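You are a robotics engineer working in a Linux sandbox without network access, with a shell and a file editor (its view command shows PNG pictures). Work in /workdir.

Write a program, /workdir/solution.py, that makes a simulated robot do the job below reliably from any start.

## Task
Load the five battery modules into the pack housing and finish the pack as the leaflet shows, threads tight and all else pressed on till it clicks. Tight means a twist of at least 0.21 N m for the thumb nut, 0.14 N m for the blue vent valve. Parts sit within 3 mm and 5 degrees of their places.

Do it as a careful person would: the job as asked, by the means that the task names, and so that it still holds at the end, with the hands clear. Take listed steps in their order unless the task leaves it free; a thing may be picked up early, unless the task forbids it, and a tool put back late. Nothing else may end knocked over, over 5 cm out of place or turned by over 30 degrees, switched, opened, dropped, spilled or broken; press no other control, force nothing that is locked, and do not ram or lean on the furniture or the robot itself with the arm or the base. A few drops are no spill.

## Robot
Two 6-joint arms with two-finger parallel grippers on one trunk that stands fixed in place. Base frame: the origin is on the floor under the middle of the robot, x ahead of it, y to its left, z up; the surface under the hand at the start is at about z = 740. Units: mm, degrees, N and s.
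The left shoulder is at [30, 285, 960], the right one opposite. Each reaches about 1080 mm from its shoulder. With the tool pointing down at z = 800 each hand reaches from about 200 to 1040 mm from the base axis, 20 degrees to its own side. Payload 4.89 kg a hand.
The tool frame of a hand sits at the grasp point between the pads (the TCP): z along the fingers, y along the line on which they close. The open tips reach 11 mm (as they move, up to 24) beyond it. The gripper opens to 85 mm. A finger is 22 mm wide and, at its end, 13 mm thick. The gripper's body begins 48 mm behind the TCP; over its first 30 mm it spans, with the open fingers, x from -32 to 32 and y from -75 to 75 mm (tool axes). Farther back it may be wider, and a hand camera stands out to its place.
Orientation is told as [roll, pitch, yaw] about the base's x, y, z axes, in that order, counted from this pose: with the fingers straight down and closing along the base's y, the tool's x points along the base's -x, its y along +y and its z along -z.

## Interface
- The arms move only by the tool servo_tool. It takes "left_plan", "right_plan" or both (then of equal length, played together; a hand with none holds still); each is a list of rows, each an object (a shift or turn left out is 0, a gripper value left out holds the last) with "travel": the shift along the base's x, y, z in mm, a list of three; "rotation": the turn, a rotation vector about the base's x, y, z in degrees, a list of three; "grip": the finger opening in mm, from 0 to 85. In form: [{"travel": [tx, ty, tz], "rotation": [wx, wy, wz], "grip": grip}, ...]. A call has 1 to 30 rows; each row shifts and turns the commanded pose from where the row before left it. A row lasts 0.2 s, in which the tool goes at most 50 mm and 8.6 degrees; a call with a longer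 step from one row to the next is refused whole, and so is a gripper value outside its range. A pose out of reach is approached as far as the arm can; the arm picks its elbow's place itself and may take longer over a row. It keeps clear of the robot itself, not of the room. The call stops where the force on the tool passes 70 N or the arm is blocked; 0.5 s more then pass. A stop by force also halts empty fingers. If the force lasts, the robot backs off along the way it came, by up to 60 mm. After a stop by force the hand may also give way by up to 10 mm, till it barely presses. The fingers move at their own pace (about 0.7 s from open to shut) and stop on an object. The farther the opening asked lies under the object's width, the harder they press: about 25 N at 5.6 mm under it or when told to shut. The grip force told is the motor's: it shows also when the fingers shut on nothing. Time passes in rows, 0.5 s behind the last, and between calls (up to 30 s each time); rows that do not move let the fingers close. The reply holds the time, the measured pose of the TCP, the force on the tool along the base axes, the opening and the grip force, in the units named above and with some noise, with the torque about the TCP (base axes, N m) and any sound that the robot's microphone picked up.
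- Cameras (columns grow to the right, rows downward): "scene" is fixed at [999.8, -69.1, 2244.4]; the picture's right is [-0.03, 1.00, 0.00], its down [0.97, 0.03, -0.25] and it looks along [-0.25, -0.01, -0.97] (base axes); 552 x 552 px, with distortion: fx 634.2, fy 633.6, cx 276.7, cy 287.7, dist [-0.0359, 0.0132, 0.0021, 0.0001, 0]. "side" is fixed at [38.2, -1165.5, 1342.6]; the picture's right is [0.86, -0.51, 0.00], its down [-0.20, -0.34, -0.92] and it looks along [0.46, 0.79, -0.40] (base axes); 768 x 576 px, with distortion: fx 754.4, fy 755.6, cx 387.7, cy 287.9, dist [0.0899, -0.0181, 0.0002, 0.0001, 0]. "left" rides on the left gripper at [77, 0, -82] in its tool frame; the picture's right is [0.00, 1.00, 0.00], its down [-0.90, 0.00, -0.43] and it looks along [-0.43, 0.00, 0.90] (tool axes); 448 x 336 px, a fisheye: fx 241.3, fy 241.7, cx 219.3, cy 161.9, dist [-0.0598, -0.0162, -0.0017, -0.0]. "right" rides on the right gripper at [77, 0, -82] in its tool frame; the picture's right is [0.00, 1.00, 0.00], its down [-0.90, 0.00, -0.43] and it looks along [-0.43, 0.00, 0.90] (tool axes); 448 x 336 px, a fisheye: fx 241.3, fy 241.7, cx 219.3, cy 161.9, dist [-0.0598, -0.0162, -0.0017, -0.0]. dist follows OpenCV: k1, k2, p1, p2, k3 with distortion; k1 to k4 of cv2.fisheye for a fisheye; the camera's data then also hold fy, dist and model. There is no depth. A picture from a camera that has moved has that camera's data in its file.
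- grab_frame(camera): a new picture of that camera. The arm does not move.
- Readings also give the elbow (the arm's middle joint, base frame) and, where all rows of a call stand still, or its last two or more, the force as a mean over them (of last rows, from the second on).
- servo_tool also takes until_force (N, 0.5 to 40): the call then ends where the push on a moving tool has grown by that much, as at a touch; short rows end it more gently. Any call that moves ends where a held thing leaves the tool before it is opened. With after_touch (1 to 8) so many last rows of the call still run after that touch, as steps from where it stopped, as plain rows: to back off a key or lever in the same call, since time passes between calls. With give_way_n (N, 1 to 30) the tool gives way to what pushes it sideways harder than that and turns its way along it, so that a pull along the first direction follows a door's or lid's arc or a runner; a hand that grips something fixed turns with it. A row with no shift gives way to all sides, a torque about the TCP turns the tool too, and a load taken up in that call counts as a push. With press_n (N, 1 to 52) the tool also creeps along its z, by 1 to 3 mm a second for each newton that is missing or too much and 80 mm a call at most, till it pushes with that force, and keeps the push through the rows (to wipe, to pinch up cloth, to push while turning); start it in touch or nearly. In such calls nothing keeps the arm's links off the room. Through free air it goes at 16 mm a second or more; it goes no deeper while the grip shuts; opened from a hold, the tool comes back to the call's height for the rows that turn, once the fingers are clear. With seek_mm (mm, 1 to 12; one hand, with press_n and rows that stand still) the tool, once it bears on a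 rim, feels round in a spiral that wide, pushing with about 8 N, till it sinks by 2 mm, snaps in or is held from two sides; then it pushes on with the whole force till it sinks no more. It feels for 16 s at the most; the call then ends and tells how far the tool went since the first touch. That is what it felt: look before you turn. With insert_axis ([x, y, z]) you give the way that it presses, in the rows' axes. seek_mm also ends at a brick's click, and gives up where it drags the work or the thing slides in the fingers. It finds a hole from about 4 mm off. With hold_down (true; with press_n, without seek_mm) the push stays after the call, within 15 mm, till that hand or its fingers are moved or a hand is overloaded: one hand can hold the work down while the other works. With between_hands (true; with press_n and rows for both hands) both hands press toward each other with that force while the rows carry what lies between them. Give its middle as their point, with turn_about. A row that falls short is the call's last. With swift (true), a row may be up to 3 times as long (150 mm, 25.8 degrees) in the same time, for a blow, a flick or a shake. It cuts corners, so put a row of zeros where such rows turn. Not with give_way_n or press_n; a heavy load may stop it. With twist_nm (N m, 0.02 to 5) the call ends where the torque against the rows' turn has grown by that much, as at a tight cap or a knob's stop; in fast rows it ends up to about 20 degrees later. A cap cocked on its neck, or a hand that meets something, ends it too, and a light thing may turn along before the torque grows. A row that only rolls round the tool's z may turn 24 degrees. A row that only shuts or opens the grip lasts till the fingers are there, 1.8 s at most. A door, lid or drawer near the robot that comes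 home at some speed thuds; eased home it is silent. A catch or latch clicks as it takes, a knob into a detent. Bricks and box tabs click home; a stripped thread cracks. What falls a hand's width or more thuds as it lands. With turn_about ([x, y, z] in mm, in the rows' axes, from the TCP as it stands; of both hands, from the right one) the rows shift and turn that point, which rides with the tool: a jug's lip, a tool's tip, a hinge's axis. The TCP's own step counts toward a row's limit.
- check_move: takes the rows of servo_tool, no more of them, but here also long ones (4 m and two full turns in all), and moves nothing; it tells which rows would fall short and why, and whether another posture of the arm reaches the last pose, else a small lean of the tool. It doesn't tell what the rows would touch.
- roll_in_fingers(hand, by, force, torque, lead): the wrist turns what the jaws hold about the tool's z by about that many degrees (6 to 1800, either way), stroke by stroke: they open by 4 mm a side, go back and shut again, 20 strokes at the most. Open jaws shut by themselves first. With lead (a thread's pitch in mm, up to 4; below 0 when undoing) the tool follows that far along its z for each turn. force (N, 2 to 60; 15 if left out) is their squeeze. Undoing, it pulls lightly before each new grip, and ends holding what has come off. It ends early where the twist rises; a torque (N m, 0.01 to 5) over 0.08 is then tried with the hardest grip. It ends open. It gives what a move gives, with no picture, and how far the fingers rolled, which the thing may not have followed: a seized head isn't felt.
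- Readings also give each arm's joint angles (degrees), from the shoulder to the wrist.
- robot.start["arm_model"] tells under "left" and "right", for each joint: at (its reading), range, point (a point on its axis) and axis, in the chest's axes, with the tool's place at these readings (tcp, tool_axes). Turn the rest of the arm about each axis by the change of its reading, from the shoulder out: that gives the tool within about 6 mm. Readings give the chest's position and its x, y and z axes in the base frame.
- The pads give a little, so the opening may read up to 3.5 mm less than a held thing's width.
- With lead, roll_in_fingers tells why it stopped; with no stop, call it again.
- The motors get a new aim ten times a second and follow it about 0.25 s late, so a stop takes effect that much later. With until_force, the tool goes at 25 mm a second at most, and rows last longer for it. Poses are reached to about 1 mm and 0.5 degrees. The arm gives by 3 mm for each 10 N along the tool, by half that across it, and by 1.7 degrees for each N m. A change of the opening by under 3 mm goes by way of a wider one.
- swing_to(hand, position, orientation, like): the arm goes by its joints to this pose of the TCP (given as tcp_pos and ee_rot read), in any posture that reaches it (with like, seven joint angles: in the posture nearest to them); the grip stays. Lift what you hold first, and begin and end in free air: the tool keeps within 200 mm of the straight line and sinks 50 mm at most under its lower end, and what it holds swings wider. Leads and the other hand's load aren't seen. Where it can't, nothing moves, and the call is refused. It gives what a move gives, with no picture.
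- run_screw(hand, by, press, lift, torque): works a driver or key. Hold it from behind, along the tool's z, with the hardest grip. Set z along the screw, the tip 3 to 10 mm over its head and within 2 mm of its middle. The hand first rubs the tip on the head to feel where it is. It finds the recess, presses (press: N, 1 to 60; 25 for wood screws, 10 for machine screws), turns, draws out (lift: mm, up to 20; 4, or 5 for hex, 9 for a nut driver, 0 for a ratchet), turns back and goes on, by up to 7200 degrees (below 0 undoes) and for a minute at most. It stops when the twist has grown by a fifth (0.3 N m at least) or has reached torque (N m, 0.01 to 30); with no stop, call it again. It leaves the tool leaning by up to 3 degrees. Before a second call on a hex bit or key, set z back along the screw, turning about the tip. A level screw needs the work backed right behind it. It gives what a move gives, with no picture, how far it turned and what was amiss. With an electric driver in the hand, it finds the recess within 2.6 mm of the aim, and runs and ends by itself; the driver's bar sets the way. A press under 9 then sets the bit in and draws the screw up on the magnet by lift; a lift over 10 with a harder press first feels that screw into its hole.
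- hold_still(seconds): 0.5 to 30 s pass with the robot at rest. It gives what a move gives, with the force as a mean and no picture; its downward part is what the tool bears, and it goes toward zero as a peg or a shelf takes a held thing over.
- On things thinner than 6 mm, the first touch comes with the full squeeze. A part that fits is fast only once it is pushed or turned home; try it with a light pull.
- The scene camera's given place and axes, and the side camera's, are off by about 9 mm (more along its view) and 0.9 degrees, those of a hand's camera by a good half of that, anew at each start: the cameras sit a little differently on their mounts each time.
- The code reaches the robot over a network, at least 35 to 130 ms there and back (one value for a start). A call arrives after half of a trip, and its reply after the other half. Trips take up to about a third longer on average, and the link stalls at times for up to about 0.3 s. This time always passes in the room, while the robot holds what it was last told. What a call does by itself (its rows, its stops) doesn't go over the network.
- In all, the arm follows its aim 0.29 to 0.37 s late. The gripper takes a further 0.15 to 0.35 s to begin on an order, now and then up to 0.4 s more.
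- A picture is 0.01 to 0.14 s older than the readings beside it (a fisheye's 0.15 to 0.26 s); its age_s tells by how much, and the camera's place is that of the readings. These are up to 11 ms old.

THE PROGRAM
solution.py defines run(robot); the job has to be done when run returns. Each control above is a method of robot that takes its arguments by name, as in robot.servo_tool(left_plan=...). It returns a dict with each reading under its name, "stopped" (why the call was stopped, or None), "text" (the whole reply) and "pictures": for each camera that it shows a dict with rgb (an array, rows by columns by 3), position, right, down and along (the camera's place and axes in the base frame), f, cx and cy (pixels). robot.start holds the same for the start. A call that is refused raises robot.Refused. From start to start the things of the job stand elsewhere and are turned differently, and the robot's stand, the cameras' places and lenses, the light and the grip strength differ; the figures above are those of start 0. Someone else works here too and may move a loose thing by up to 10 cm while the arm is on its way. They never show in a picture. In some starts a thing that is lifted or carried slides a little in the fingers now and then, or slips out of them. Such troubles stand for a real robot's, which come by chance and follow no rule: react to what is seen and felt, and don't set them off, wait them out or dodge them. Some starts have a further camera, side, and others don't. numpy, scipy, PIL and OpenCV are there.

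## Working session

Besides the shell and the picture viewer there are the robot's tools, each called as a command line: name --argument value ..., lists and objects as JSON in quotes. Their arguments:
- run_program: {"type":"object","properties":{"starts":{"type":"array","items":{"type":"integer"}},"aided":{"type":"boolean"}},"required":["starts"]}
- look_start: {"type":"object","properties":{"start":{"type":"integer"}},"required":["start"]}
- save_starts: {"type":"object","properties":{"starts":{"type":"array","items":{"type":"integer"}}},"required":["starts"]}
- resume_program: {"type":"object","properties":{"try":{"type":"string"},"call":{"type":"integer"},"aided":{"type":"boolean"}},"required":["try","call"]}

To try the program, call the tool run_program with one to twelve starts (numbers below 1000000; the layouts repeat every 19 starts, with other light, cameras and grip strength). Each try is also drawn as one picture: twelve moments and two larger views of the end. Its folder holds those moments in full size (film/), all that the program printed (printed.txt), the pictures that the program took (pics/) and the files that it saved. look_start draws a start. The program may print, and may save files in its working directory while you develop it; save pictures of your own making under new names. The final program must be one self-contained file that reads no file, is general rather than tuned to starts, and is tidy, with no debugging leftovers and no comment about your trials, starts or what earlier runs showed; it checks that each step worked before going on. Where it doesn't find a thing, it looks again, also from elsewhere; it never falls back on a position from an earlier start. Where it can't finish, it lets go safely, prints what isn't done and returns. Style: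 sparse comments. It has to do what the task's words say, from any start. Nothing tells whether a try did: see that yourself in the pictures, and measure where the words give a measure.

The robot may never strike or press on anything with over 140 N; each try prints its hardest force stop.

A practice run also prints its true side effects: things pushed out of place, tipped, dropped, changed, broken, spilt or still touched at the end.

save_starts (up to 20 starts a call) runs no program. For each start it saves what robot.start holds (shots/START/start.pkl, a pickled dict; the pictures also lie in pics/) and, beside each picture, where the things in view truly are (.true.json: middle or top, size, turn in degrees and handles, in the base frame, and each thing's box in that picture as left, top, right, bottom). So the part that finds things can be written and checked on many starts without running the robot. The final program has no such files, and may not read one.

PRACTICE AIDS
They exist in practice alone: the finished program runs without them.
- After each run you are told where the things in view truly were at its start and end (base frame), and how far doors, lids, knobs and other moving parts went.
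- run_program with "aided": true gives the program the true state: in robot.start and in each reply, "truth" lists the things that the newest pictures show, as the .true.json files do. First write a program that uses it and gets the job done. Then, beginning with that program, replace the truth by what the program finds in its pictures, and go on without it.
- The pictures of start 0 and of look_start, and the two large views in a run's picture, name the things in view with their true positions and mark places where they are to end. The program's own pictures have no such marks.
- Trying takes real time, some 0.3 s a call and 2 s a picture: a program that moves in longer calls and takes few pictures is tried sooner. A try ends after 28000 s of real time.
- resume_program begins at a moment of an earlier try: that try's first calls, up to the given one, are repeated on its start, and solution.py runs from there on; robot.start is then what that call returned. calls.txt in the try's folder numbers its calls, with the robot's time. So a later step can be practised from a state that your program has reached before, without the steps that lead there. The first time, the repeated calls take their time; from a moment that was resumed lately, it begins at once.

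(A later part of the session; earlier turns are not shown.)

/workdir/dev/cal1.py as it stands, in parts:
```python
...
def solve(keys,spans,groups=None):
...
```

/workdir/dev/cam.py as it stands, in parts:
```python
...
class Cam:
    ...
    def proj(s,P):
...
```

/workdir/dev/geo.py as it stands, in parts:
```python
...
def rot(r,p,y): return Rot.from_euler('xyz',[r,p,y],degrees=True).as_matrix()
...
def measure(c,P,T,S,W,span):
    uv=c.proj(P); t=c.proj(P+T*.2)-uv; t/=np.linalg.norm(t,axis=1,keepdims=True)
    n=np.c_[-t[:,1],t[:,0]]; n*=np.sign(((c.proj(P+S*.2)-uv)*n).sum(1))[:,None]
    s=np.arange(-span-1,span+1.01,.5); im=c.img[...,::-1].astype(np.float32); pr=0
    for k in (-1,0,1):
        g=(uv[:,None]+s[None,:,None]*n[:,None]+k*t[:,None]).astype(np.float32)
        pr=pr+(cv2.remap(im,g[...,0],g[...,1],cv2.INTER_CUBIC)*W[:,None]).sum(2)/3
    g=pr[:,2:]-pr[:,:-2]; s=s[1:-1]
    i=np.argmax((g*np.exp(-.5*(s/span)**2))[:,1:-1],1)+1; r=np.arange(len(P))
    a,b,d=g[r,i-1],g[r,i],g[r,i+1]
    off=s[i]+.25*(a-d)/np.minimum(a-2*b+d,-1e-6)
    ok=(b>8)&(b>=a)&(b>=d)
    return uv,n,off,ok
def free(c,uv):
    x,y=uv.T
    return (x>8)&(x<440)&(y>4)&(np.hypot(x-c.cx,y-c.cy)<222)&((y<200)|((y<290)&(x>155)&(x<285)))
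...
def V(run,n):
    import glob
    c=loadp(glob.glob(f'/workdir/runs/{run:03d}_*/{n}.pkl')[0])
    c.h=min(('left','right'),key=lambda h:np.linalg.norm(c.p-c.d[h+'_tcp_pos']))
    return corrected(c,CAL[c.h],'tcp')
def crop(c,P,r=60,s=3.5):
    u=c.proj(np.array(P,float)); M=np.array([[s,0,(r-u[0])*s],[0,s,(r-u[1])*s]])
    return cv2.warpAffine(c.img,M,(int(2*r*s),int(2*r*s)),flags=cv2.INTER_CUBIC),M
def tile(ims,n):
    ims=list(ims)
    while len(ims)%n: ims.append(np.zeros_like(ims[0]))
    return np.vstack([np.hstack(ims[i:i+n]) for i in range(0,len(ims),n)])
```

View /workdir/pics/a.png

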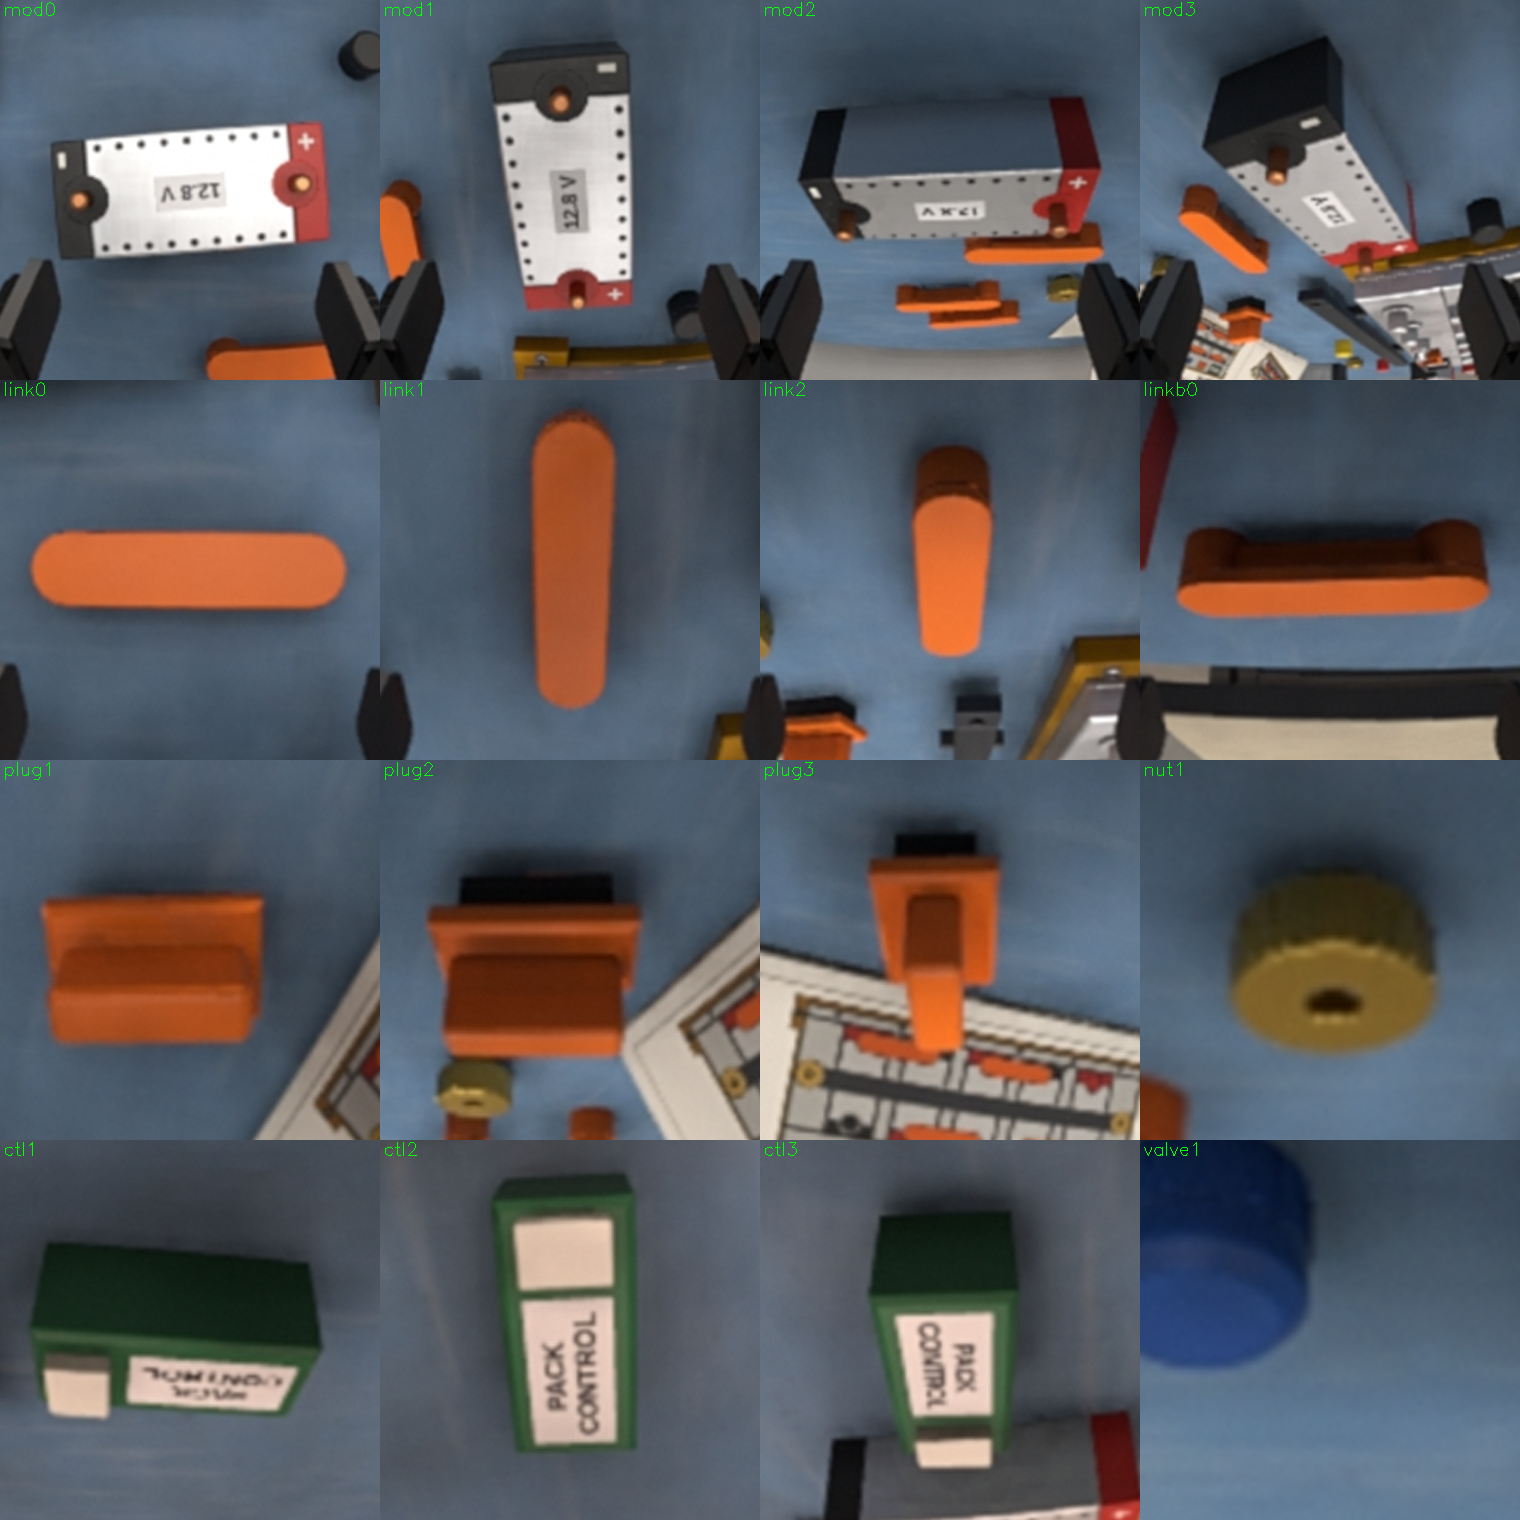

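View /workdir/pics/b.png

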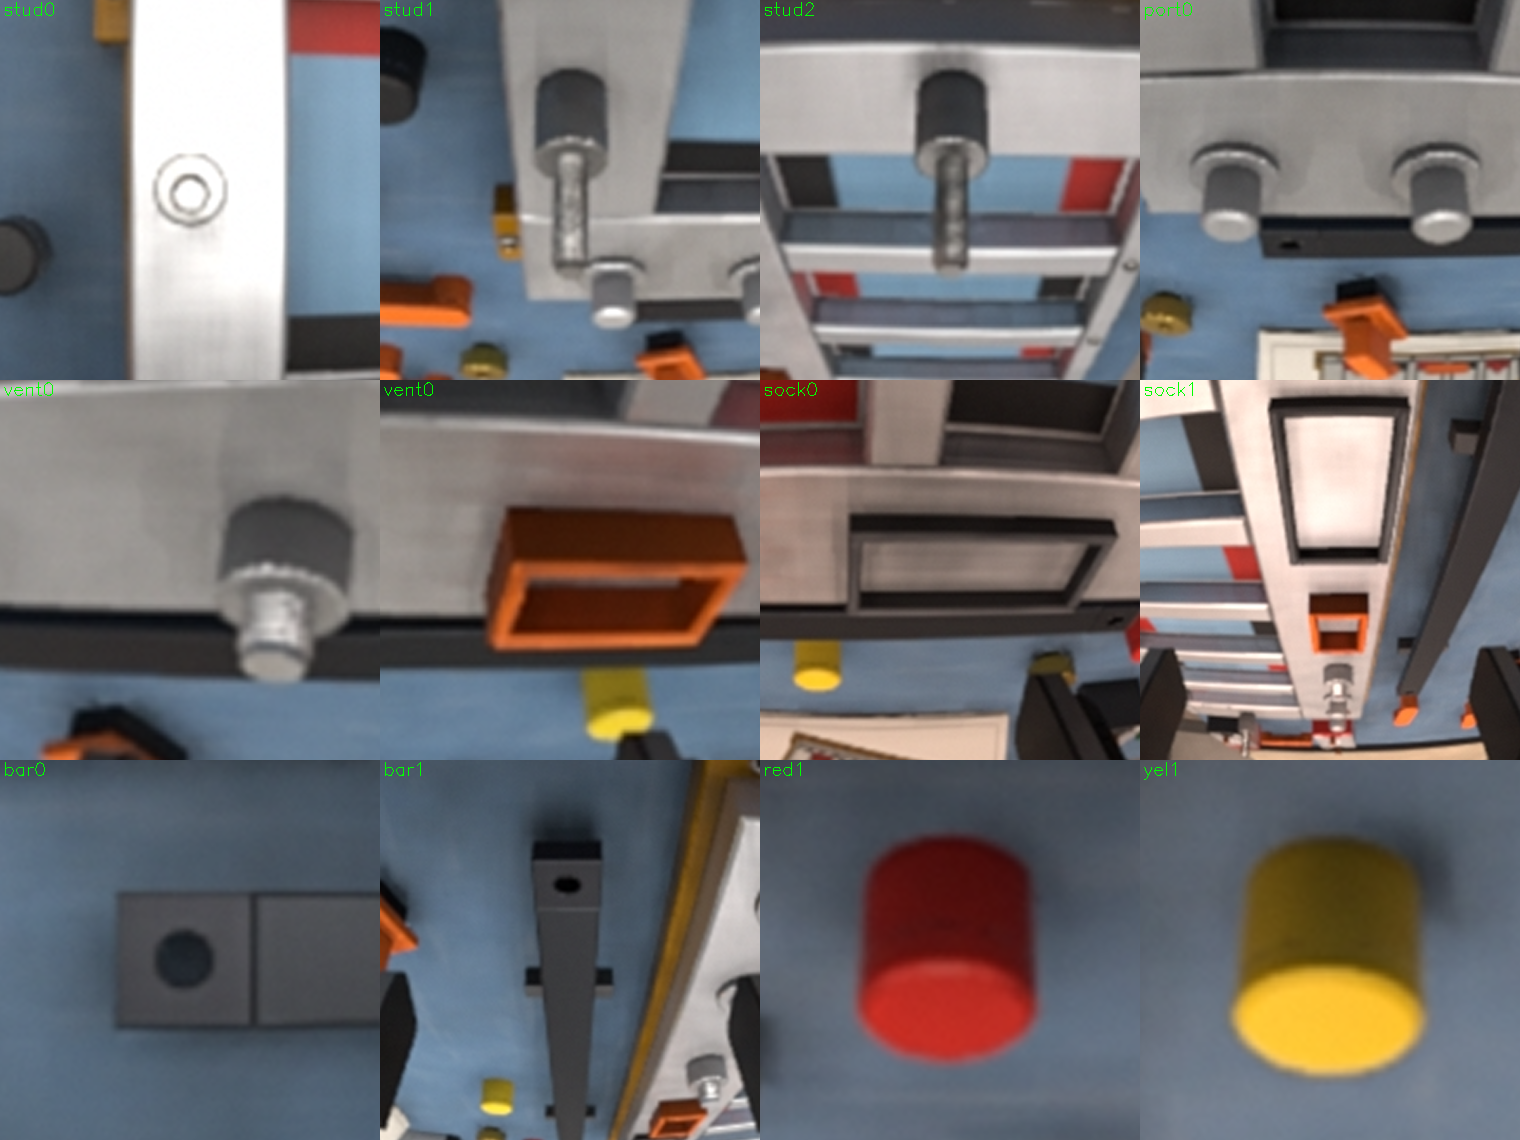

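```bash
cd /workdir/dev; cat > dims.py <<'E'
from geo import *
def box(x0,x1,y0,y1): return np.array([[x0,y0],[x1,y0],[x1,y1],[x0,y1]],float)
def disc(r,x=0,y=0,n=32):
    a=np.arange(n)*2*np.pi/n; return np.c_[x+r*np.cos(a),y+r*np.sin(a)]
def stadium(l,r):
    a=np.linspace(-np.pi/2,np.pi/2,15); h=np.c_[l+r*np.cos(a),r*np.sin(a)]; return np.vstack([h,-h])
def sil(pr,o,crease=False):
    v,z0,z1=pr[:3]; w=np.roll(v,-1,0); d=w-v; L=np.linalg.norm(d,axis=1); t=d/L[:,None]; n=np.c_[t[:,1],-t[:,0]]
    fr=((o[:2]-v)*n).sum(1)>0; rows=[]
    for i in range(len(v)):
        m=max(1,int(L[i]/3)); s=(np.arange(m)+.5)/m
        if m>2: s=s[1:-1]
        for z,sg,f in ((z1,1,o[2]>z1),(z0,-1,o[2]<z0)):
            if fr[i]!=f or (crease and sg>0):
                for a in s: rows.append([*(v[i]+a*d[i]),z,*t[i],0,*n[i],sg*(fr[i]!=f)])
        if fr[i]!=fr[i-1]:
            m=max(1,int((z1-z0)/2.3))
            for a in ((np.arange(m)+.5)/m)[1:-1]: rows.append([*v[i],z0+a*(z1-z0),0,0,1,*(n[i]+n[i-1]),0])
    return np.array(rows)
def hits(pr,o,P):
    v,z0,z1=pr[:3]; d=np.roll(v,-1,0)-v; N=np.vstack([np.c_[d[:,1],-d[:,0],np.zeros(len(v))],[0,0,1],[0,0,-1]])
    c=np.r_[(N[:-2,:2]*v).sum(1),z1,-z0]; den=(P-o)@N.T; t=(c-N@o)/np.where(den==0,1e-9,den)
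    a=np.where(den<0,t,-np.inf).max(1); b=np.where(den>=0,t,np.inf).min(1)
    return np.where((a<b)&(b>0),a,np.inf)
CH=dict(o=[.7,0,-.7],r=[1,-.5,-.5],y=[.4,.4,-.8],k=[-.3,-.3,-.4],g=[0,.3,-1],b=[-1,-.6,.6],w=[1,0,0],m=[.8,0,-.8],d=[-.33,-.33,-.33],l=[.33,.33,.33])
def fit(name,views,build,par,keys,spans=(8,5,3,2,2),r=70,show=True,crease=False):
    def E_of(p,c):
        R=rot(0,0,p.get('yaw',0)); t=np.array([p['x'],p['y'],p.get('z',740)]); o=R.T@(c.p-t); prs=build(p); out=[]
        for j,pr in enumerate(prs):
            if pr[3] is None: continue
            e=sil(pr,o,pr[3].isupper()); m=np.ones(len(e),bool)
            for k,q in enumerate(prs):
                if k!=j:
                    h=hits(q,o,e[:,:3]+.5*e[:,6:9]); m&=~((h<1)|((h<np.inf)&(q[3]==pr[3])&pr[3].islower()))
            if pr[3].isupper(): m&=abs(e[:,2]-pr[2])<1e-6
            out.append(np.c_[e[:,:3]@R.T+t,e[:,3:6]@R.T,e[:,6:9]@R.T,np.tile(-np.array(CH[pr[3].lower()]),(len(e),1)),m])
        return np.vstack(out)
    for si,span in enumerate(spans):
        ks=[k for k in keys if k in('x','y','yaw')] if si==0 else keys
        Js=[];rs=[];dr=[]
        for c in views:
            E=E_of(par,c); m=(E[:,12]>0)&free(c,c.proj(E[:,:3]))
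            if not m.any(): dr.append(None); continue
            uv,n,off,ok=measure(c,E[m,:3],E[m,3:6],E[m,6:9],E[m,9:12],span); J=[]
            for k in ks:
                for h in (1e-4,-1e-4):
                    F=E_of({**par,k:par[k]+h},c)
                    if len(F)==len(E): break
                J.append(((c.proj(F[m,:3])-uv)*n).sum(1)/h)
            Js.append(np.array(J).T[ok]); rs.append(-off[ok]); dr.append((uv,uv+n*off[:,None],ok))
        J=np.vstack(Js); rr=np.concatenate(rs); d=np.zeros(len(ks))
        for it in range(15):
            e=rr+J@d; w=1/(1+(e/(span*.2))**2); d=-np.linalg.solve(J.T@(J*w[:,None])+.3*np.eye(len(ks)),J.T@(w*rr))
        for k,x in zip(ks,d): par[k]+=x
    print(name,len(e),'mad',np.median(abs(e)).round(2),{k:round(float(x),2) for k,x in par.items()})
    ims=[]
    for c,dd in list(zip(views,dr))[:4]:
        im,M=crop(c,[par['x'],par['y'],par.get('z',740)+15],r,150/r); im=cv2.resize(im,(300,300))
        if dd:
            for a,b,k in zip(*dd):
                cv2.circle(im,tuple((M@[*a,1]*16).astype(int)),16,(0,255,0) if k else (255,0,255),-1,16,4)
        ims.append(im)
    return ims
def near(P,runs=((3,'cal_*'),(4,'*')),dmax=260):
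    import glob,os
    out=[]
    for r,pat in runs:
        for f in sorted(glob.glob(f'/workdir/runs/{r:03d}_*/{pat}.pkl')):
            n=os.path.basename(f)[:-4]
            if n=='scene': continue
            c=V(r,n); P=np.array(P,float); d=np.linalg.norm(c.p-P)
            if d<dmax and (P-c.p)@c.R[:,2]>0.7*d and free(c,c.proj(P)[None])[0]: out.append((d,c))
    return [c for d,c in sorted(out,key=lambda a:a[0])]
if __name__=='__main__':
    I=[]
    def go(name,P,build,par,keys=None,**k):
        par=dict(x=P[0],y=P[1],**par); vs=near(P,dmax=k.pop('dmax',230)); I.extend(fit(name+f'({len(vs)})',vs,build,par,keys or [q for q in par if q!='z'],**k)[:2])
    go('module',[681,-380,770],lambda p:[(box(p['e'],p['l'],-p['w'],p['w']),0,p['h'],'r'),(box(-p['l'],-p['e'],-p['w'],p['w']),0,p['h'],'k'),(box(-p['e'],p['e'],-p['w'],p['w']),0,p['h'],None),(disc(10,p['t']),0,p['h']+1,None),(disc(10,-p['t']),0,p['h']+1,None),(disc(p['tr'],-p['t']),p['h']+1,p['th'],'o')],dict(yaw=95,l=60,w=26,h=42,e=46,t=46,tr=4,th=53),r=100)
    go('link',[774,-323,755],lambda p:[(stadium(p['l'],p['r']),15,p['h'],'o'),(disc(p['r2'],p['l']),0,15,'o'),(disc(p['r2'],-p['l']),0,15,'o'),(box(-36,36,-7,7),6,15,None)],dict(yaw=90,l=36,r=11,r2=10.5,h=20),r=85)
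    go('plug',[860,-158,760],lambda p:[(box(-p['l'],p['l'],-p['w'],p['w']),p['z1'],p['z2'],'o'),(box(-p['hl'],p['hl'],-p['hw'],p['hw']),p['z2'],p['h'],'o'),(box(-p['bl'],p['bl'],-p['bw'],p['bw']),0,p['z1'],'k')],dict(yaw=20,l=25,w=16,z1=14,z2=19,h=39,hl=21,hw=6,bl=19,bw=11),r=60)
    go('ctl',[945,362,755],lambda p:[(box(-p['l'],p['l'],-p['w'],p['w']),0,p['h'],'g'),(box(p['c0'],p['c1'],-p['cw'],p['cw']),p['h'],p['ch'],'W'),(box(p['l0'],p['l1'],-p['lw'],p['lw']),p['h'],p['h']+.1,'W')],dict(yaw=82,l=38,w=17,h=26,c0=-32,c1=-16,cw=11,ch=32,l0=-12,l1=33,lw=12),r=75,spans=(14,10,8,5,3,2,2))
    go('valve',[695,-504,755],lambda p:[(disc(p['r']),0,p['h1'],'b'),(disc(p['r2']),p['h1'],p['h'],'b')],dict(r=14,r2=12.5,h1=18,h=21),r=40,spans=(14,8,5,3,2,2))
    go('nut',[864,-280,750],lambda p:[(disc(p['r']),p['z1'],p['h'],'y'),(disc(p['hr']),p['h'],p['h']+.1,'D')],dict(r=15,z1=5,h=19,hr=4.5),r=40)
    go('red',[797,241,750],lambda p:[(disc(p['r']),0,p['h'],'r')],dict(r=11.5,h=22),r=40)
    go('yel',[813,50,750],lambda p:[(disc(p['r']),0,p['h'],'y')],dict(r=12,h=23),r=40)
    go('blk',[608,-286,750],lambda p:[(disc(p['r']),0,p['h'],'k')],dict(r=12,h=23),r=40)
    go('sock',[679,5,785],lambda p:[(box(-p['w'],p['w'],-p['l'],p['l']),0,p['h'],'o')],dict(z=778,l=23.5,w=15,h=12),r=55)
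    go('frame',[679,105,780],lambda p:[(box(-p['w'],p['w'],-p['l'],p['l']),0,p['h'],'k')],dict(z=778,l=40,w=21,h=6),r=85)
    cv2.imwrite('../pics/a.png',tile(I,6))
E
python3 dims.py
```

```text
module(9) 637 mad 0.2 {'x': 681.05, 'y': -379.84, 'yaw': 95.06, 'l': 59.61, 'w': 25.58, 'h': 40.16, 'e': 43.96, 't': 45.15, 'tr': 3.22, 'th': 52.53}
link(5) 306 mad 0.13 {'x': 773.65, 'y': -323.59, 'yaw': 89.86, 'l': 36.0, 'r': 10.94, 'r2': 10.79, 'h': 19.65}
plug(5) 231 mad 0.13 {'x': 852.93, 'y': -164.32, 'yaw': 21.71, 'l': 25.83, 'w': 15.84, 'z1': 15.15, 'z2': 21.11, 'h': 45.33, 'hl': 21.31, 'hw': 6.36, 'bl': 19.98, 'bw': 10.67}
ctl(3) 283 mad 0.19 {'x': 944.02, 'y': 356.46, 'yaw': 81.95, 'l': 35.23, 'w': 16.83, 'h': 32.22, 'c0': -31.44, 'c1': -15.22, 'cw': 11.0, 'ch': 37.97, 'l0': -10.63, 'l1': 31.61, 'lw': 11.18}
valve(5) 182 mad 0.19 {'x': 682.65, 'y': -509.92, 'r': 13.98, 'r2': 12.49, 'h1': 17.61, 'h': 20.0}
nut(4) 193 mad 0.2 {'x': 864.27, 'y': -279.61, 'r': 14.88, 'z1': 6.73, 'h': 19.11, 'hr': 3.87}
red(2) 58 mad 0.12 {'x': 796.79, 'y': 240.73, 'r': 11.89, 'h': 20.55}
yel(2) 63 mad 0.12 {'x': 813.06, 'y': 49.86, 'r': 12.21, 'h': 22.07}
blk(6) 244 mad 0.18 {'x': 607.73, 'y': -285.89, 'r': 11.69, 'h': 21.21}
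sock(20) 570 mad 0.19 {'x': 684.16, 'y': 5.02, 'z': 778.0, 'l': 23.97, 'w': 14.96, 'h': 13.92}
frame(12) 610 mad 0.18 {'x': 684.11, 'y': 105.25, 'z': 778.0, 'l': 40.31, 'w': 21.3, 'h': 7.13}
```

View /workdir/pics/a.png

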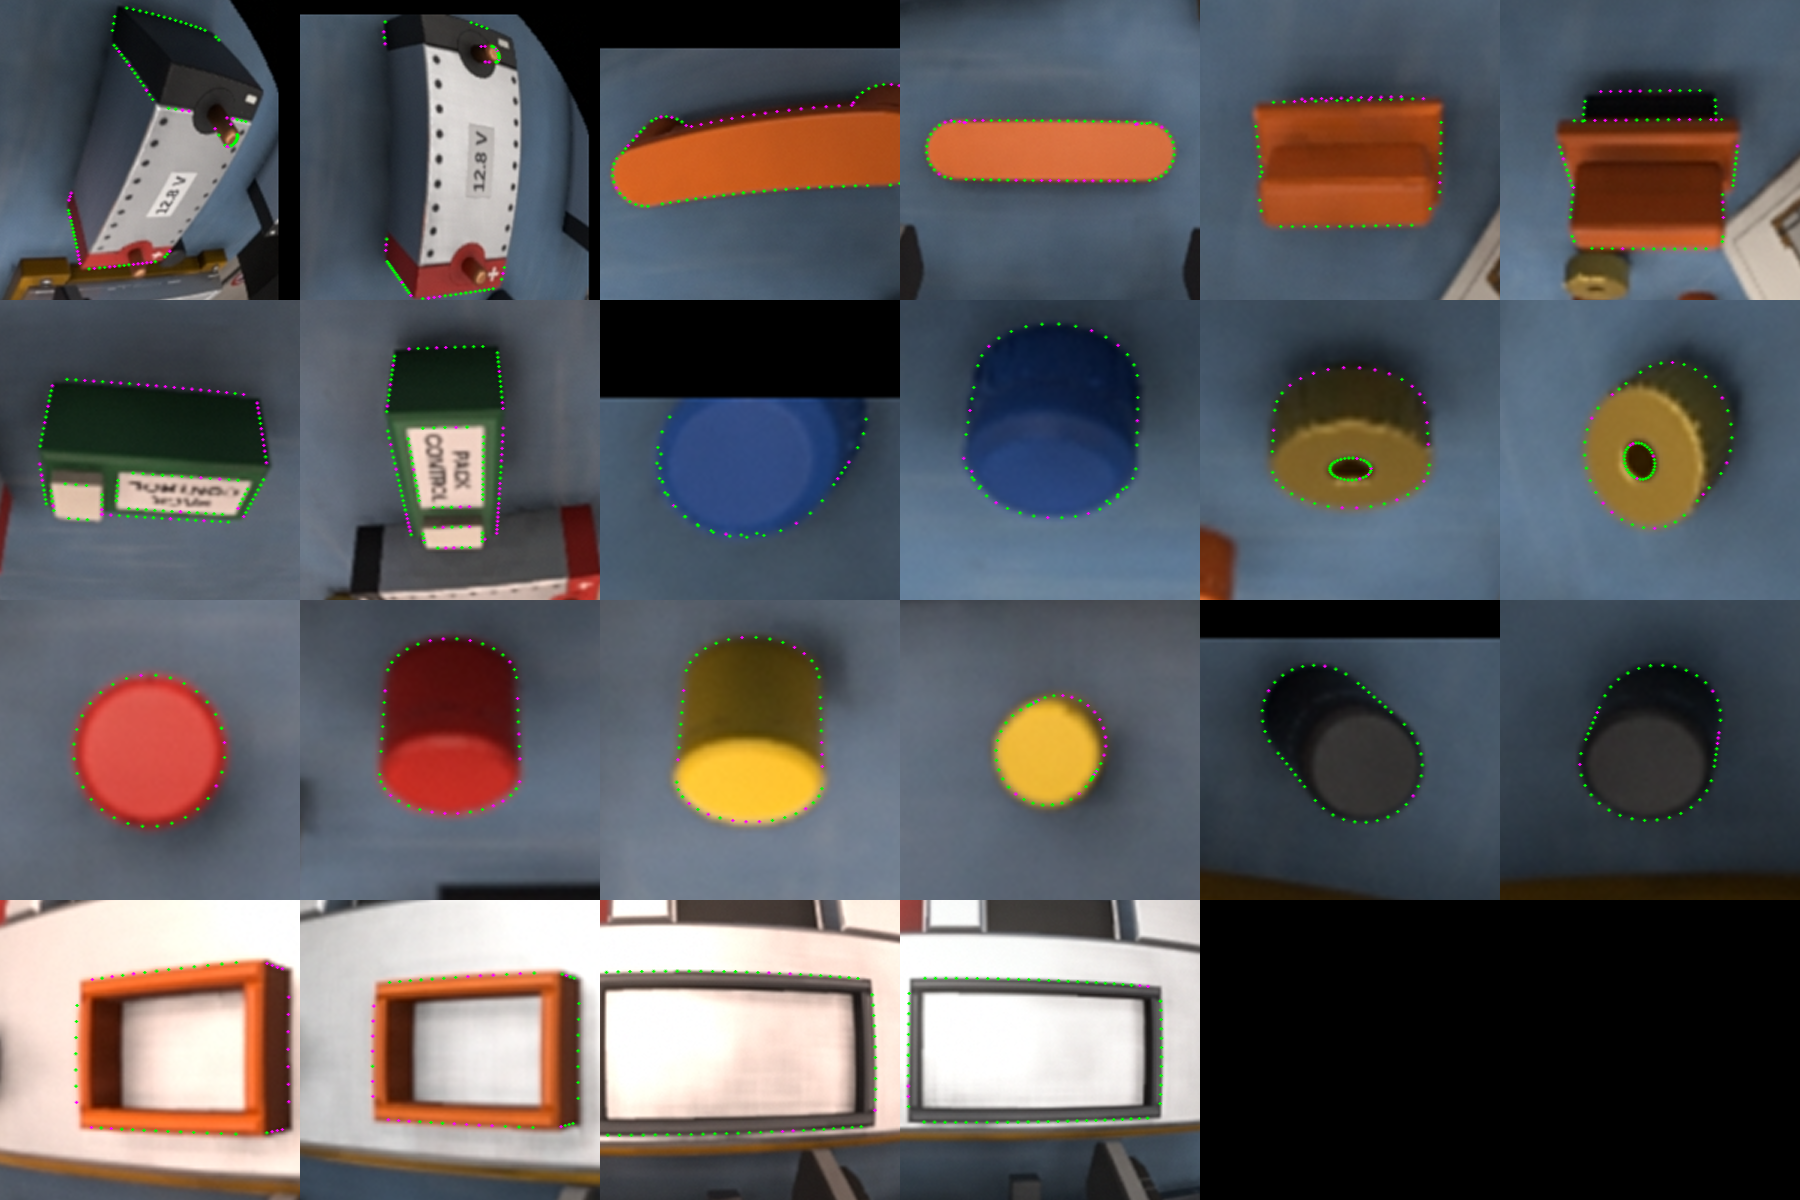

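```bash
cd /workdir/dev; python3 - <<'E'
import re
s=open('geo.py').read()
s=s.replace("i=np.argmax((g*np.exp(-.5*(s/span)**2))[:,1:-1],1)+1","pk=(g[:,1:-1]>=g[:,:-2])&(g[:,1:-1]>=g[:,2:]); i=np.argmax((g*np.exp(-.5*(s/span)**2))[:,1:-1]*pk,1)+1")
open('geo.py','w').write(s)
E
cat > dims2.py <<'E'
from dims import *
I=[]
def go(name,P,build,par,keys=None,**k):
    par=dict(x=P[0],y=P[1],**par); vs=near(P,dmax=k.pop('dmax',230)); 
    if k.pop('obl',0): vs=[c for c in vs if np.hypot(*(c.p[:2]-P[:2]))>0.35*(c.p[2]-P[2])]
    I.extend(fit(name+f'({len(vs)})',vs,build,par,keys or [q for q in par if q!='z'],**k)[:3])
for y in (-228,168):
    go('stud',[585,y,805],lambda p:[(disc(p['R']),0,p['h1'],'d'),(disc(p['r']),p['h1'],p['h'],None)],dict(z=778,R=9,h1=24,r=4,h=58),['x','y','R'],r=60,obl=1)
    go('studtop',[585,y,825],lambda p:[(disc(9),0,24,None),(disc(p['r']),p['h']-.1,p['h'],'L')],dict(z=778,r=3.5,h=57),r=70,obl=1,spans=(5,4,3,2,2))
    go('bosstop',[585,y,805],lambda p:[(disc(p['R']),p['h']-.1,p['h'],'L'),(disc(4),p['h'],58,None)],dict(z=778,R=8.5,h=24),r=60,obl=1,spans=(5,4,3,2,2))
for y in (-215,-157):
    go('port',[684,y,790],lambda p:[(disc(p['r']),p['h']-.1,p['h'],'L')],dict(z=778,r=6.5,h=21),r=50,obl=1)
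go('vent',[684,-80,790],lambda p:[(disc(p['r']),p['h']-.1,p['h'],'L')],dict(z=778,r=4.5,h=24),r=50,obl=1)
go('ventb',[684,-80,790],lambda p:[(disc(p['R']),p['h']-.1,p['h'],'L'),(disc(5),p['h'],24,None)],dict(z=778,R=10,h=12),r=50,obl=1)
par=dict(x=757,y=-3,yaw=91,l=210,w=12,z0=12,h=22,hx=198,hr=5.2)
vs=near([757,-190,760],dmax=250)+near([757,190,760],dmax=250)
fit('bar',vs,lambda p:[(box(-p['l'],p['l'],-p['w'],p['w']),p['z0'],p['h'],'k'),(disc(p['hr'],p['hx']),p['h'],p['h']+.1,'D'),(disc(p['hr'],-p['hx']),p['h'],p['h']+.1,'D')],par,list(par),spans=(4,3,2,2))
cv2.imwrite('../pics/a.png',tile(I,6))
E
python3 dims2.py
```

```text
stud(6) 217 mad 0.25 {'x': 584.87, 'y': -227.99, 'z': 778.0, 'R': 8.83, 'h1': 24.0, 'r': 4.0, 'h': 58.0}
studtop(6) 54 mad 0.51 {'x': 583.54, 'y': -229.39, 'z': 778.0, 'r': 7.54, 'h': 55.04}
bosstop(6) 130 mad 0.32 {'x': 584.85, 'y': -227.93, 'z': 778.0, 'R': 8.24, 'h': 20.91}
stud(4) 148 mad 0.14 {'x': 584.97, 'y': 168.34, 'z': 778.0, 'R': 8.87, 'h1': 24.0, 'r': 4.0, 'h': 58.0}
studtop(6) 161 mad 0.16 {'x': 585.01, 'y': 168.49, 'z': 778.0, 'r': 2.98, 'h': 51.02}
bosstop(4) 91 mad 0.34 {'x': 584.83, 'y': 168.34, 'z': 778.0, 'R': 8.21, 'h': 20.64}
port(8) 238 mad 0.4 {'x': 683.92, 'y': -211.99, 'z': 778.0, 'r': 6.46, 'h': 19.44}
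port(9) 281 mad 0.49 {'x': 683.99, 'y': -154.84, 'z': 778.0, 'r': 6.61, 'h': 19.13}
vent(15) 364 mad 0.23 {'x': 684.14, 'y': -79.95, 'z': 778.0, 'r': 4.77, 'h': 25.21}
ventb(15) 323 mad 0.26 {'x': 683.92, 'y': -79.84, 'z': 778.0, 'R': 10.23, 'h': 12.8}
bar 1981 mad 0.25 {'x': 756.62, 'y': -3.02, 'yaw': 90.55, 'l': 210.29, 'w': 12.17, 'z0': 13.47, 'h': 21.32, 'hx': 197.84, 'hr': 4.73}
```

View /workdir/pics/a.png

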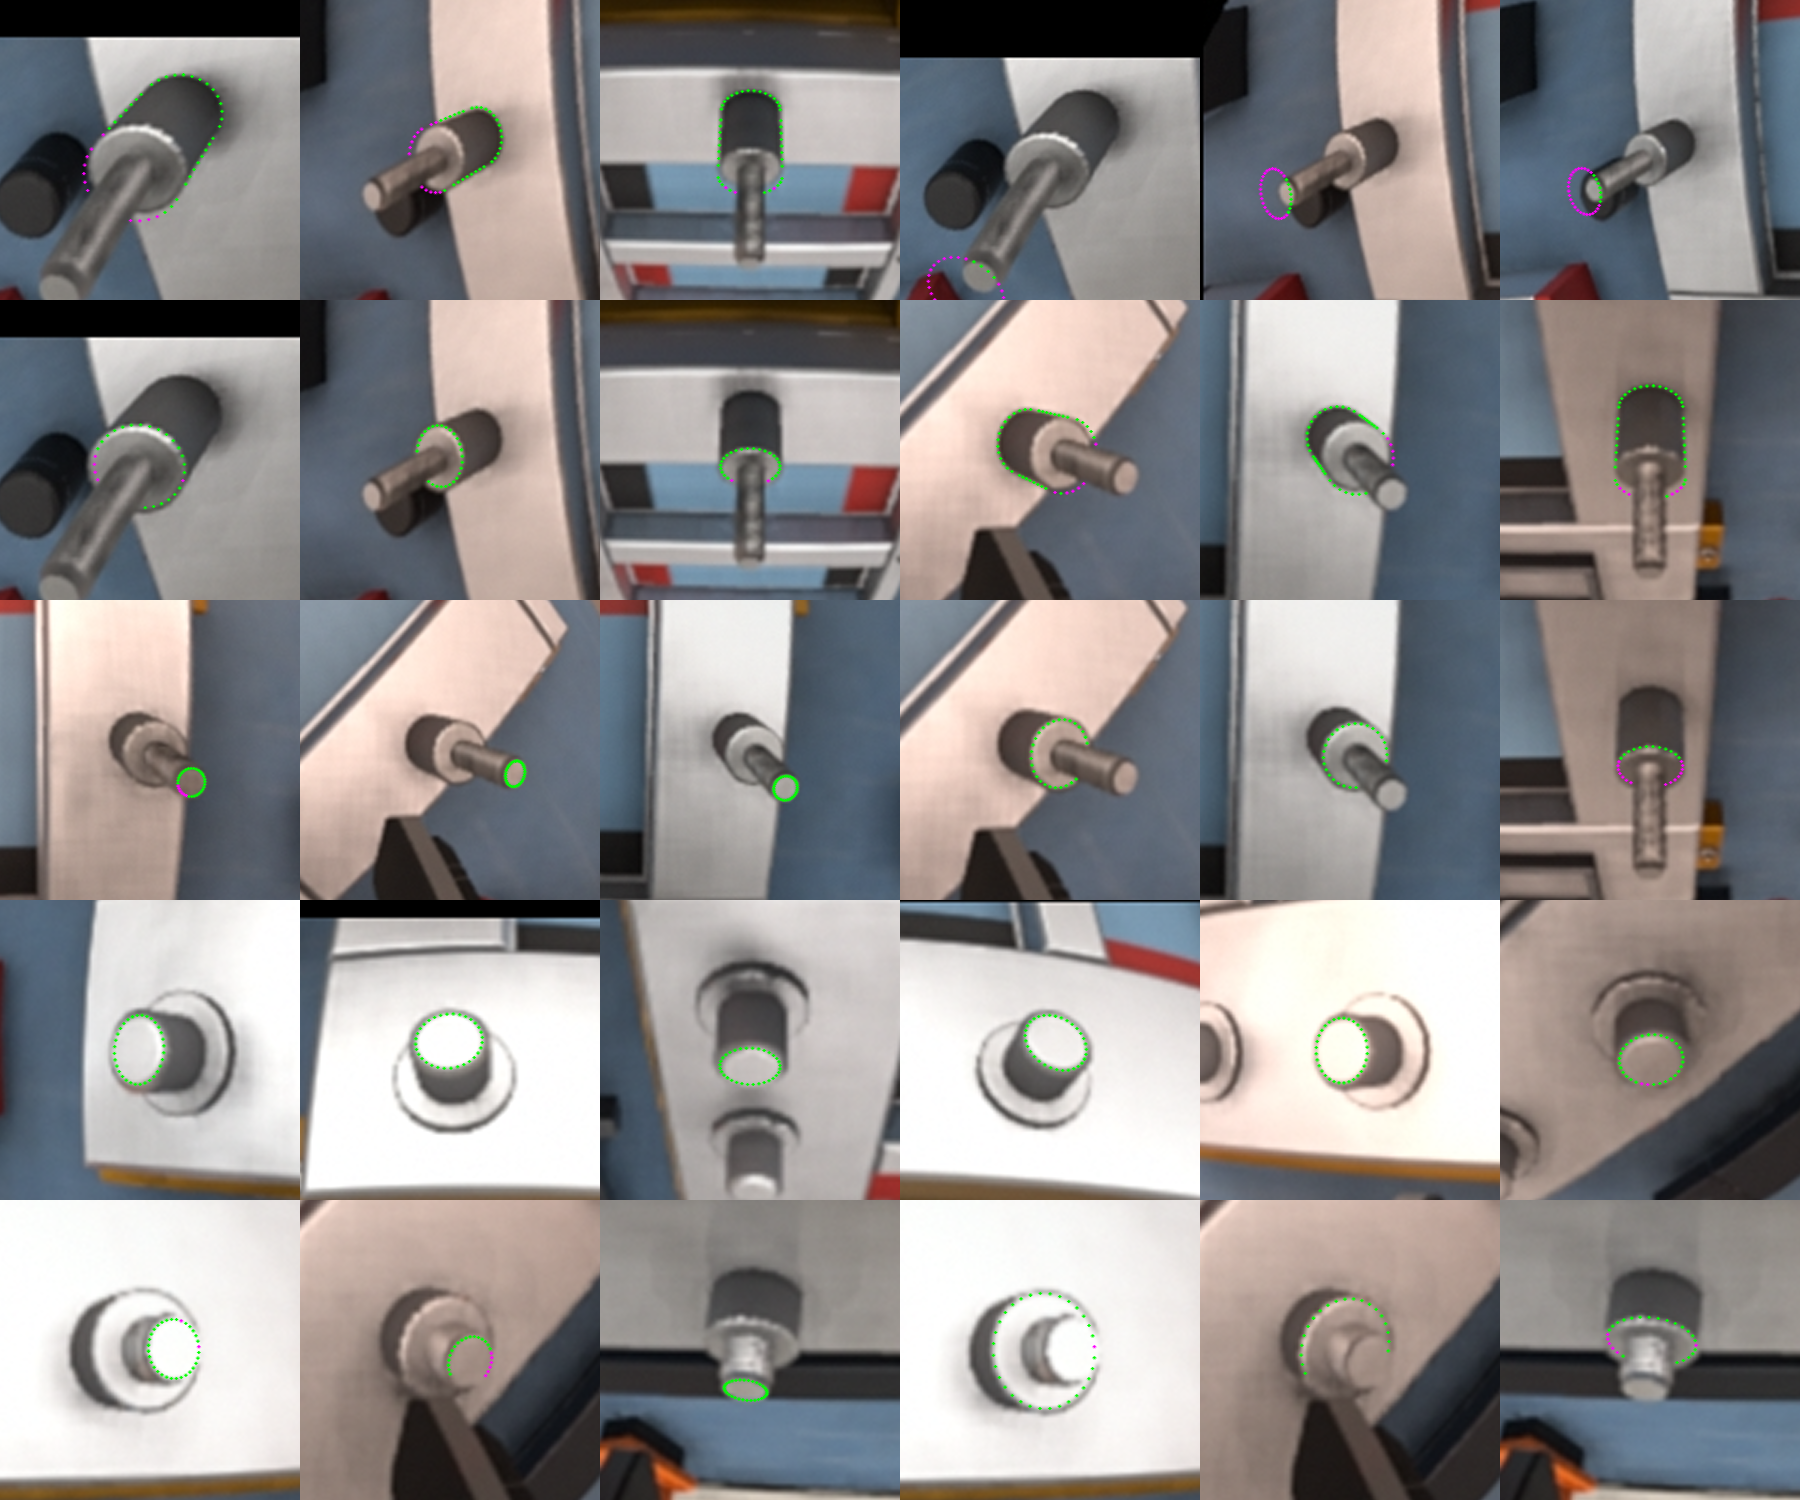

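```bash
cd /workdir && cat > dev/base1.py <<'E'
import numpy as np, cv2, pickle, time
from scipy.spatial.transform import Rotation as Rot
R0=np.diag([-1.,1,-1])
def rot(r,p,y): return Rot.from_euler('xyz',[r,p,y],degrees=True).as_matrix()
def tip(g): return np.interp(g,[0,12,24,36,52,70,85],[23.8,24.1,24.1,22.9,20.7,16.1,11])
STD=('t:','left_','right_','chest','left joints','right joints')
class B:
    def __init__(s,robot):
        s.r=robot; s.last=robot.start; s.h='left'; s.keys=set(robot.start)
    def pos(s): return np.array(s.last[s.h+'_tcp_pos'],float)
    def yaw(s):
        j=s.last[s.h+'_joint angles']; y=s.last[s.h+'_ee_rot'][2]
        g=(j[6]-j[0])*(-1 if s.h=='left' else 1)*SG
        return y+360*round((g-y)/360)
    def F(s): return np.array(s.last[s.h+'_force'])
    def call(s,name,tag=None,**k):
        o=getattr(s.r,name)(**k)
        if 'left_tcp_pos' in o: s.last=o
        ex=[l for l in o['text'].split('\n') if not l.startswith(STD)]
        nk=set(o)-s.keys; s.keys|=nk
        if tag or ex: s.st(tag or name,' | '.join(ex),nk or '')
        return o
    def st(s,tag,*a):
        o=s.last;h=s.h
        print(tag,o['t'],o[h+'_tcp_pos'],o[h+'_ee_rot'],'F',o[h+'_force'],'M',o[h+'_moment'],'g',o[h+'_grip_width'],o[h+'_grasp_force'],*a)
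    def rows(s,r,tag=None,**k): return s.call('servo_tool',tag,**{s.h+'_plan':r},**k)
    def move(s,p,yaw=None,grip=None,tol=None,tag=None,**k):
        for it in range(8):
            d=np.array(p,float)-s.pos(); e=s.last[s.h+'_ee_rot']
            dy=0 if yaw is None else yaw-s.yaw()
            if it and (tol is None or (np.hypot(d[0],d[1])<tol and abs(d[2])<1 and abs(dy)<0.35)): break
            w=np.array([0,0,dy])
            if abs(dy)<3: w=Rot.from_matrix(rot(0,0,e[2]+dy)@rot(*e).T).as_rotvec(degrees=True)
            n=int(max(1,np.ceil(np.linalg.norm(d)/45),np.ceil(abs(dy)/8.3)))
            row={'travel':(d/n).tolist(),'rotation':(w/n).tolist()}
            if grip is not None and it==0: row['grip']=grip
            R=[row]*n+[{}]
            while R:
                o=s.rows(R[:30],**k); R=R[30:]
                if o['stopped']: return o
        if tag: s.st(tag,'it',it)
        return o
    def shot(s,cam,name):
        o=s.r.grab_frame(camera=cam)
        p=dict(o['pictures'][cam]); 
        for h in ('left','right'):
            for k in ('_tcp_pos','_ee_rot','_grip_width'): p[h+k]=o.get(h+k,s.last[h+k])
        pickle.dump(p,open(f'{name}.pkl','wb'))
        return o
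    def pick(s,name,x,y,yaw,w,ztip,zc=860,sq=6):
        s.move([*s.pos()[:2],max(zc,s.pos()[2])]); s.move([x,y,zc],yaw,min(85,w+14))
        s.move([x,y,ztip+tip(w)],yaw,tol=.7,tag=name+' at')
        s.rows([{'grip':w-sq}]); s.rows([{},{},{}],'  grasp'); s.shot(s.h,name+'_g')
        s.move([x,y,zc]); s.rows([{},{},{}],'  lifted')
    def push(s,n,step,fmax):
        for i in range(n):
            o=s.rows([{'travel':[0,0,-step]},{},{}],'  push')
            if s.F()[2]>fmax or o['stopped']: break
    def release(s,w,zc=860):
        s.rows([{'travel':[0,0,max(0,s.F()[2])*.3]},{},{}],'  relax')
        s.rows([{'grip':w+5}]); s.rows([{},{}],'  open'); s.move([*s.pos()[:2],zc])
    def park(s): s.move([*s.pos()[:2],900]); s.move([480,480 if s.h=='left' else -480,980],0,85)
SG=1
E
cat dev/base1.py > solution.py; cat >> solution.py <<'E'
def run(robot):
    b=B(robot); H=np.array([585,-30.])
    b.h='right'; b.rows([{'rotation':[0,0,10]}]); print(b.last['right_joint angles'],b.last['right_ee_rot'],b.yaw()); b.park()
    b.h='left'; b.rows([{'rotation':[0,0,10]}]); print(b.last['left_joint angles'],b.last['left_ee_rot'],b.yaw())
    o=robot.check_move(left_plan=[{'travel':[500,0,-200]},{'rotation':[0,0,200]}]); print({k:v for k,v in o.items()})
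    o=robot.check_move(left_plan=[{'travel':[50,0,-200]}]); print({k:v for k,v in o.items()})
    b.move([600,0,900],0,85)
    b.h='right'
    b.move([420,-200,900],0); 
    for i in range(5): b.rows([{'rotation':[0,-8,0]}])
    b.rows([{'travel':[0,0,-30],'rotation':[0,-8,0]}]*3)
    b.rows([{'travel':[0,40,0]}]*5+[{}])
    for g in (85,52,24):
        b.h='left'; b.rows([{'grip':g}]); b.rows([{}]); b.shot('right',f'fing{g}')
    b.move([600,0,900],90); b.shot('right','fingside')
E
```

```text
(no output)
```

run_program --starts '[0]'

```text
start 0: the program ran to its end; ended at 27 s after 26 calls; force stops 0; side effects: none; picture: runs/005_start0/film.png
truly, at the start (base frame, mm): small battery module middle [608.0, 323.0, 766.0], turned 19.0 degrees; small battery module middle [941.0, 261.0, 766.0], turned 90.0 degrees; small battery module middle [714.0, 360.0, 766.0], turned -163.0 degrees; small battery module middle [529.0, -403.0, 766.0], turned 3.0 degrees; small battery module middle [681.0, -380.0, 766.0], turned -175.0 degrees; black clamp bar middle [757.0, -3.0, 757.0], turned -89.0 degrees; thumb nut middle [837.0, 191.0, 749.0], turned 87.0 degrees; thumb nut middle [864.0, -280.0, 749.0], turned 38.0 degrees; orange busbar link middle [595.0, -512.0, 750.0], turned 4.0 degrees; orange busbar link middle [774.0, -323.0, 750.0], turned 90.0 degrees; orange busbar link middle [942.0, -354.0, 750.0], turned 105.0 degrees; orange busbar link middle [883.0, -381.0, 750.0], turned 101.0 degrees; red pole cover middle [797.0, 241.0, 751.0], turned 113.0 degrees; black pole cover middle [608.0, -286.0, 751.0], turned -19.0 degrees; yellow coolant cap middle [702.0, 257.0, 751.0], turned 168.0 degrees; yellow coolant cap middle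 [813.0, 50.0, 751.0], turned 19.0 degrees
truly, at the end (base frame, mm): small battery module middle [608.0, 323.0, 766.0], turned 19.0 degrees; small battery module middle [941.0, 261.0, 766.0], turned 90.0 degrees; small battery module middle [714.0, 360.0, 766.0], turned -163.0 degrees; small battery module middle [529.0, -403.0, 766.0], turned 3.0 degrees; small battery module middle [681.0, -380.0, 766.0], turned -175.0 degrees; black clamp bar middle [757.0, -3.0, 757.0], turned -89.0 degrees; thumb nut middle [837.0, 191.0, 749.0], turned 87.0 degrees; thumb nut middle [864.0, -280.0, 749.0], turned 38.0 degrees; orange busbar link middle [595.0, -512.0, 750.0], turned 4.0 degrees; orange busbar link middle [774.0, -323.0, 750.0], turned 90.0 degrees; orange busbar link middle [942.0, -354.0, 750.0], turned 105.0 degrees; orange busbar link middle [883.0, -381.0, 750.0], turned 101.0 degrees; red pole cover middle [797.0, 241.0, 751.0], turned 113.0 degrees; black pole cover middle [608.0, -286.0, 751.0], turned -19.0 degrees; yellow coolant cap middle [702.0, 257.0, 751.0], turned 168.0 degrees; yellow coolant cap middle [813.0, 50.0, 751.0], turned 19.0 degrees
[-1.3, -3.3, 0.0, 108.3, 105.1, 90.0, -11.5] [0.0, 0.0, 10.1] 10.1
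[12.4, 18.5, 0.0, 81.4, 100.0, 90.0, 22.3] [0.0, 0.0, 9.9] 9.9
{'stopped': None, 'text': 'left hand would fall short: row 1, 2 (row 1: joint 3 at its end (1 is at the shoulder); short by 237.0 mm and 0.0 degrees; no clear posture reaches the last pose from here)', 'left hand would fall short': 'row 1, 2 (row 1: joint 3 at its end (1 is at the shoulder); short by 237.0 mm and 0.0 degrees; no clear posture reaches the last pose from here)', 'pictures': {}}
{'stopped': None, 'text': 'every row is in reach', 'every row is in reach': '', 'pictures': {}}
servo_tool 15.8 [420.1, -201.2, 830.1] [0.3, -58.2, -0.3] F [0.5, -0.6, -0.6] M [0.02, -0.02, 0.0] g 85.2 0.0 right hand out of reach, approached as far as the arm can: row 3 (row 3: the arm would meet the robot's body; short by 21.0 mm and 6.0 degrees) {'right hand out of reach, approached as far as the arm can'}
```

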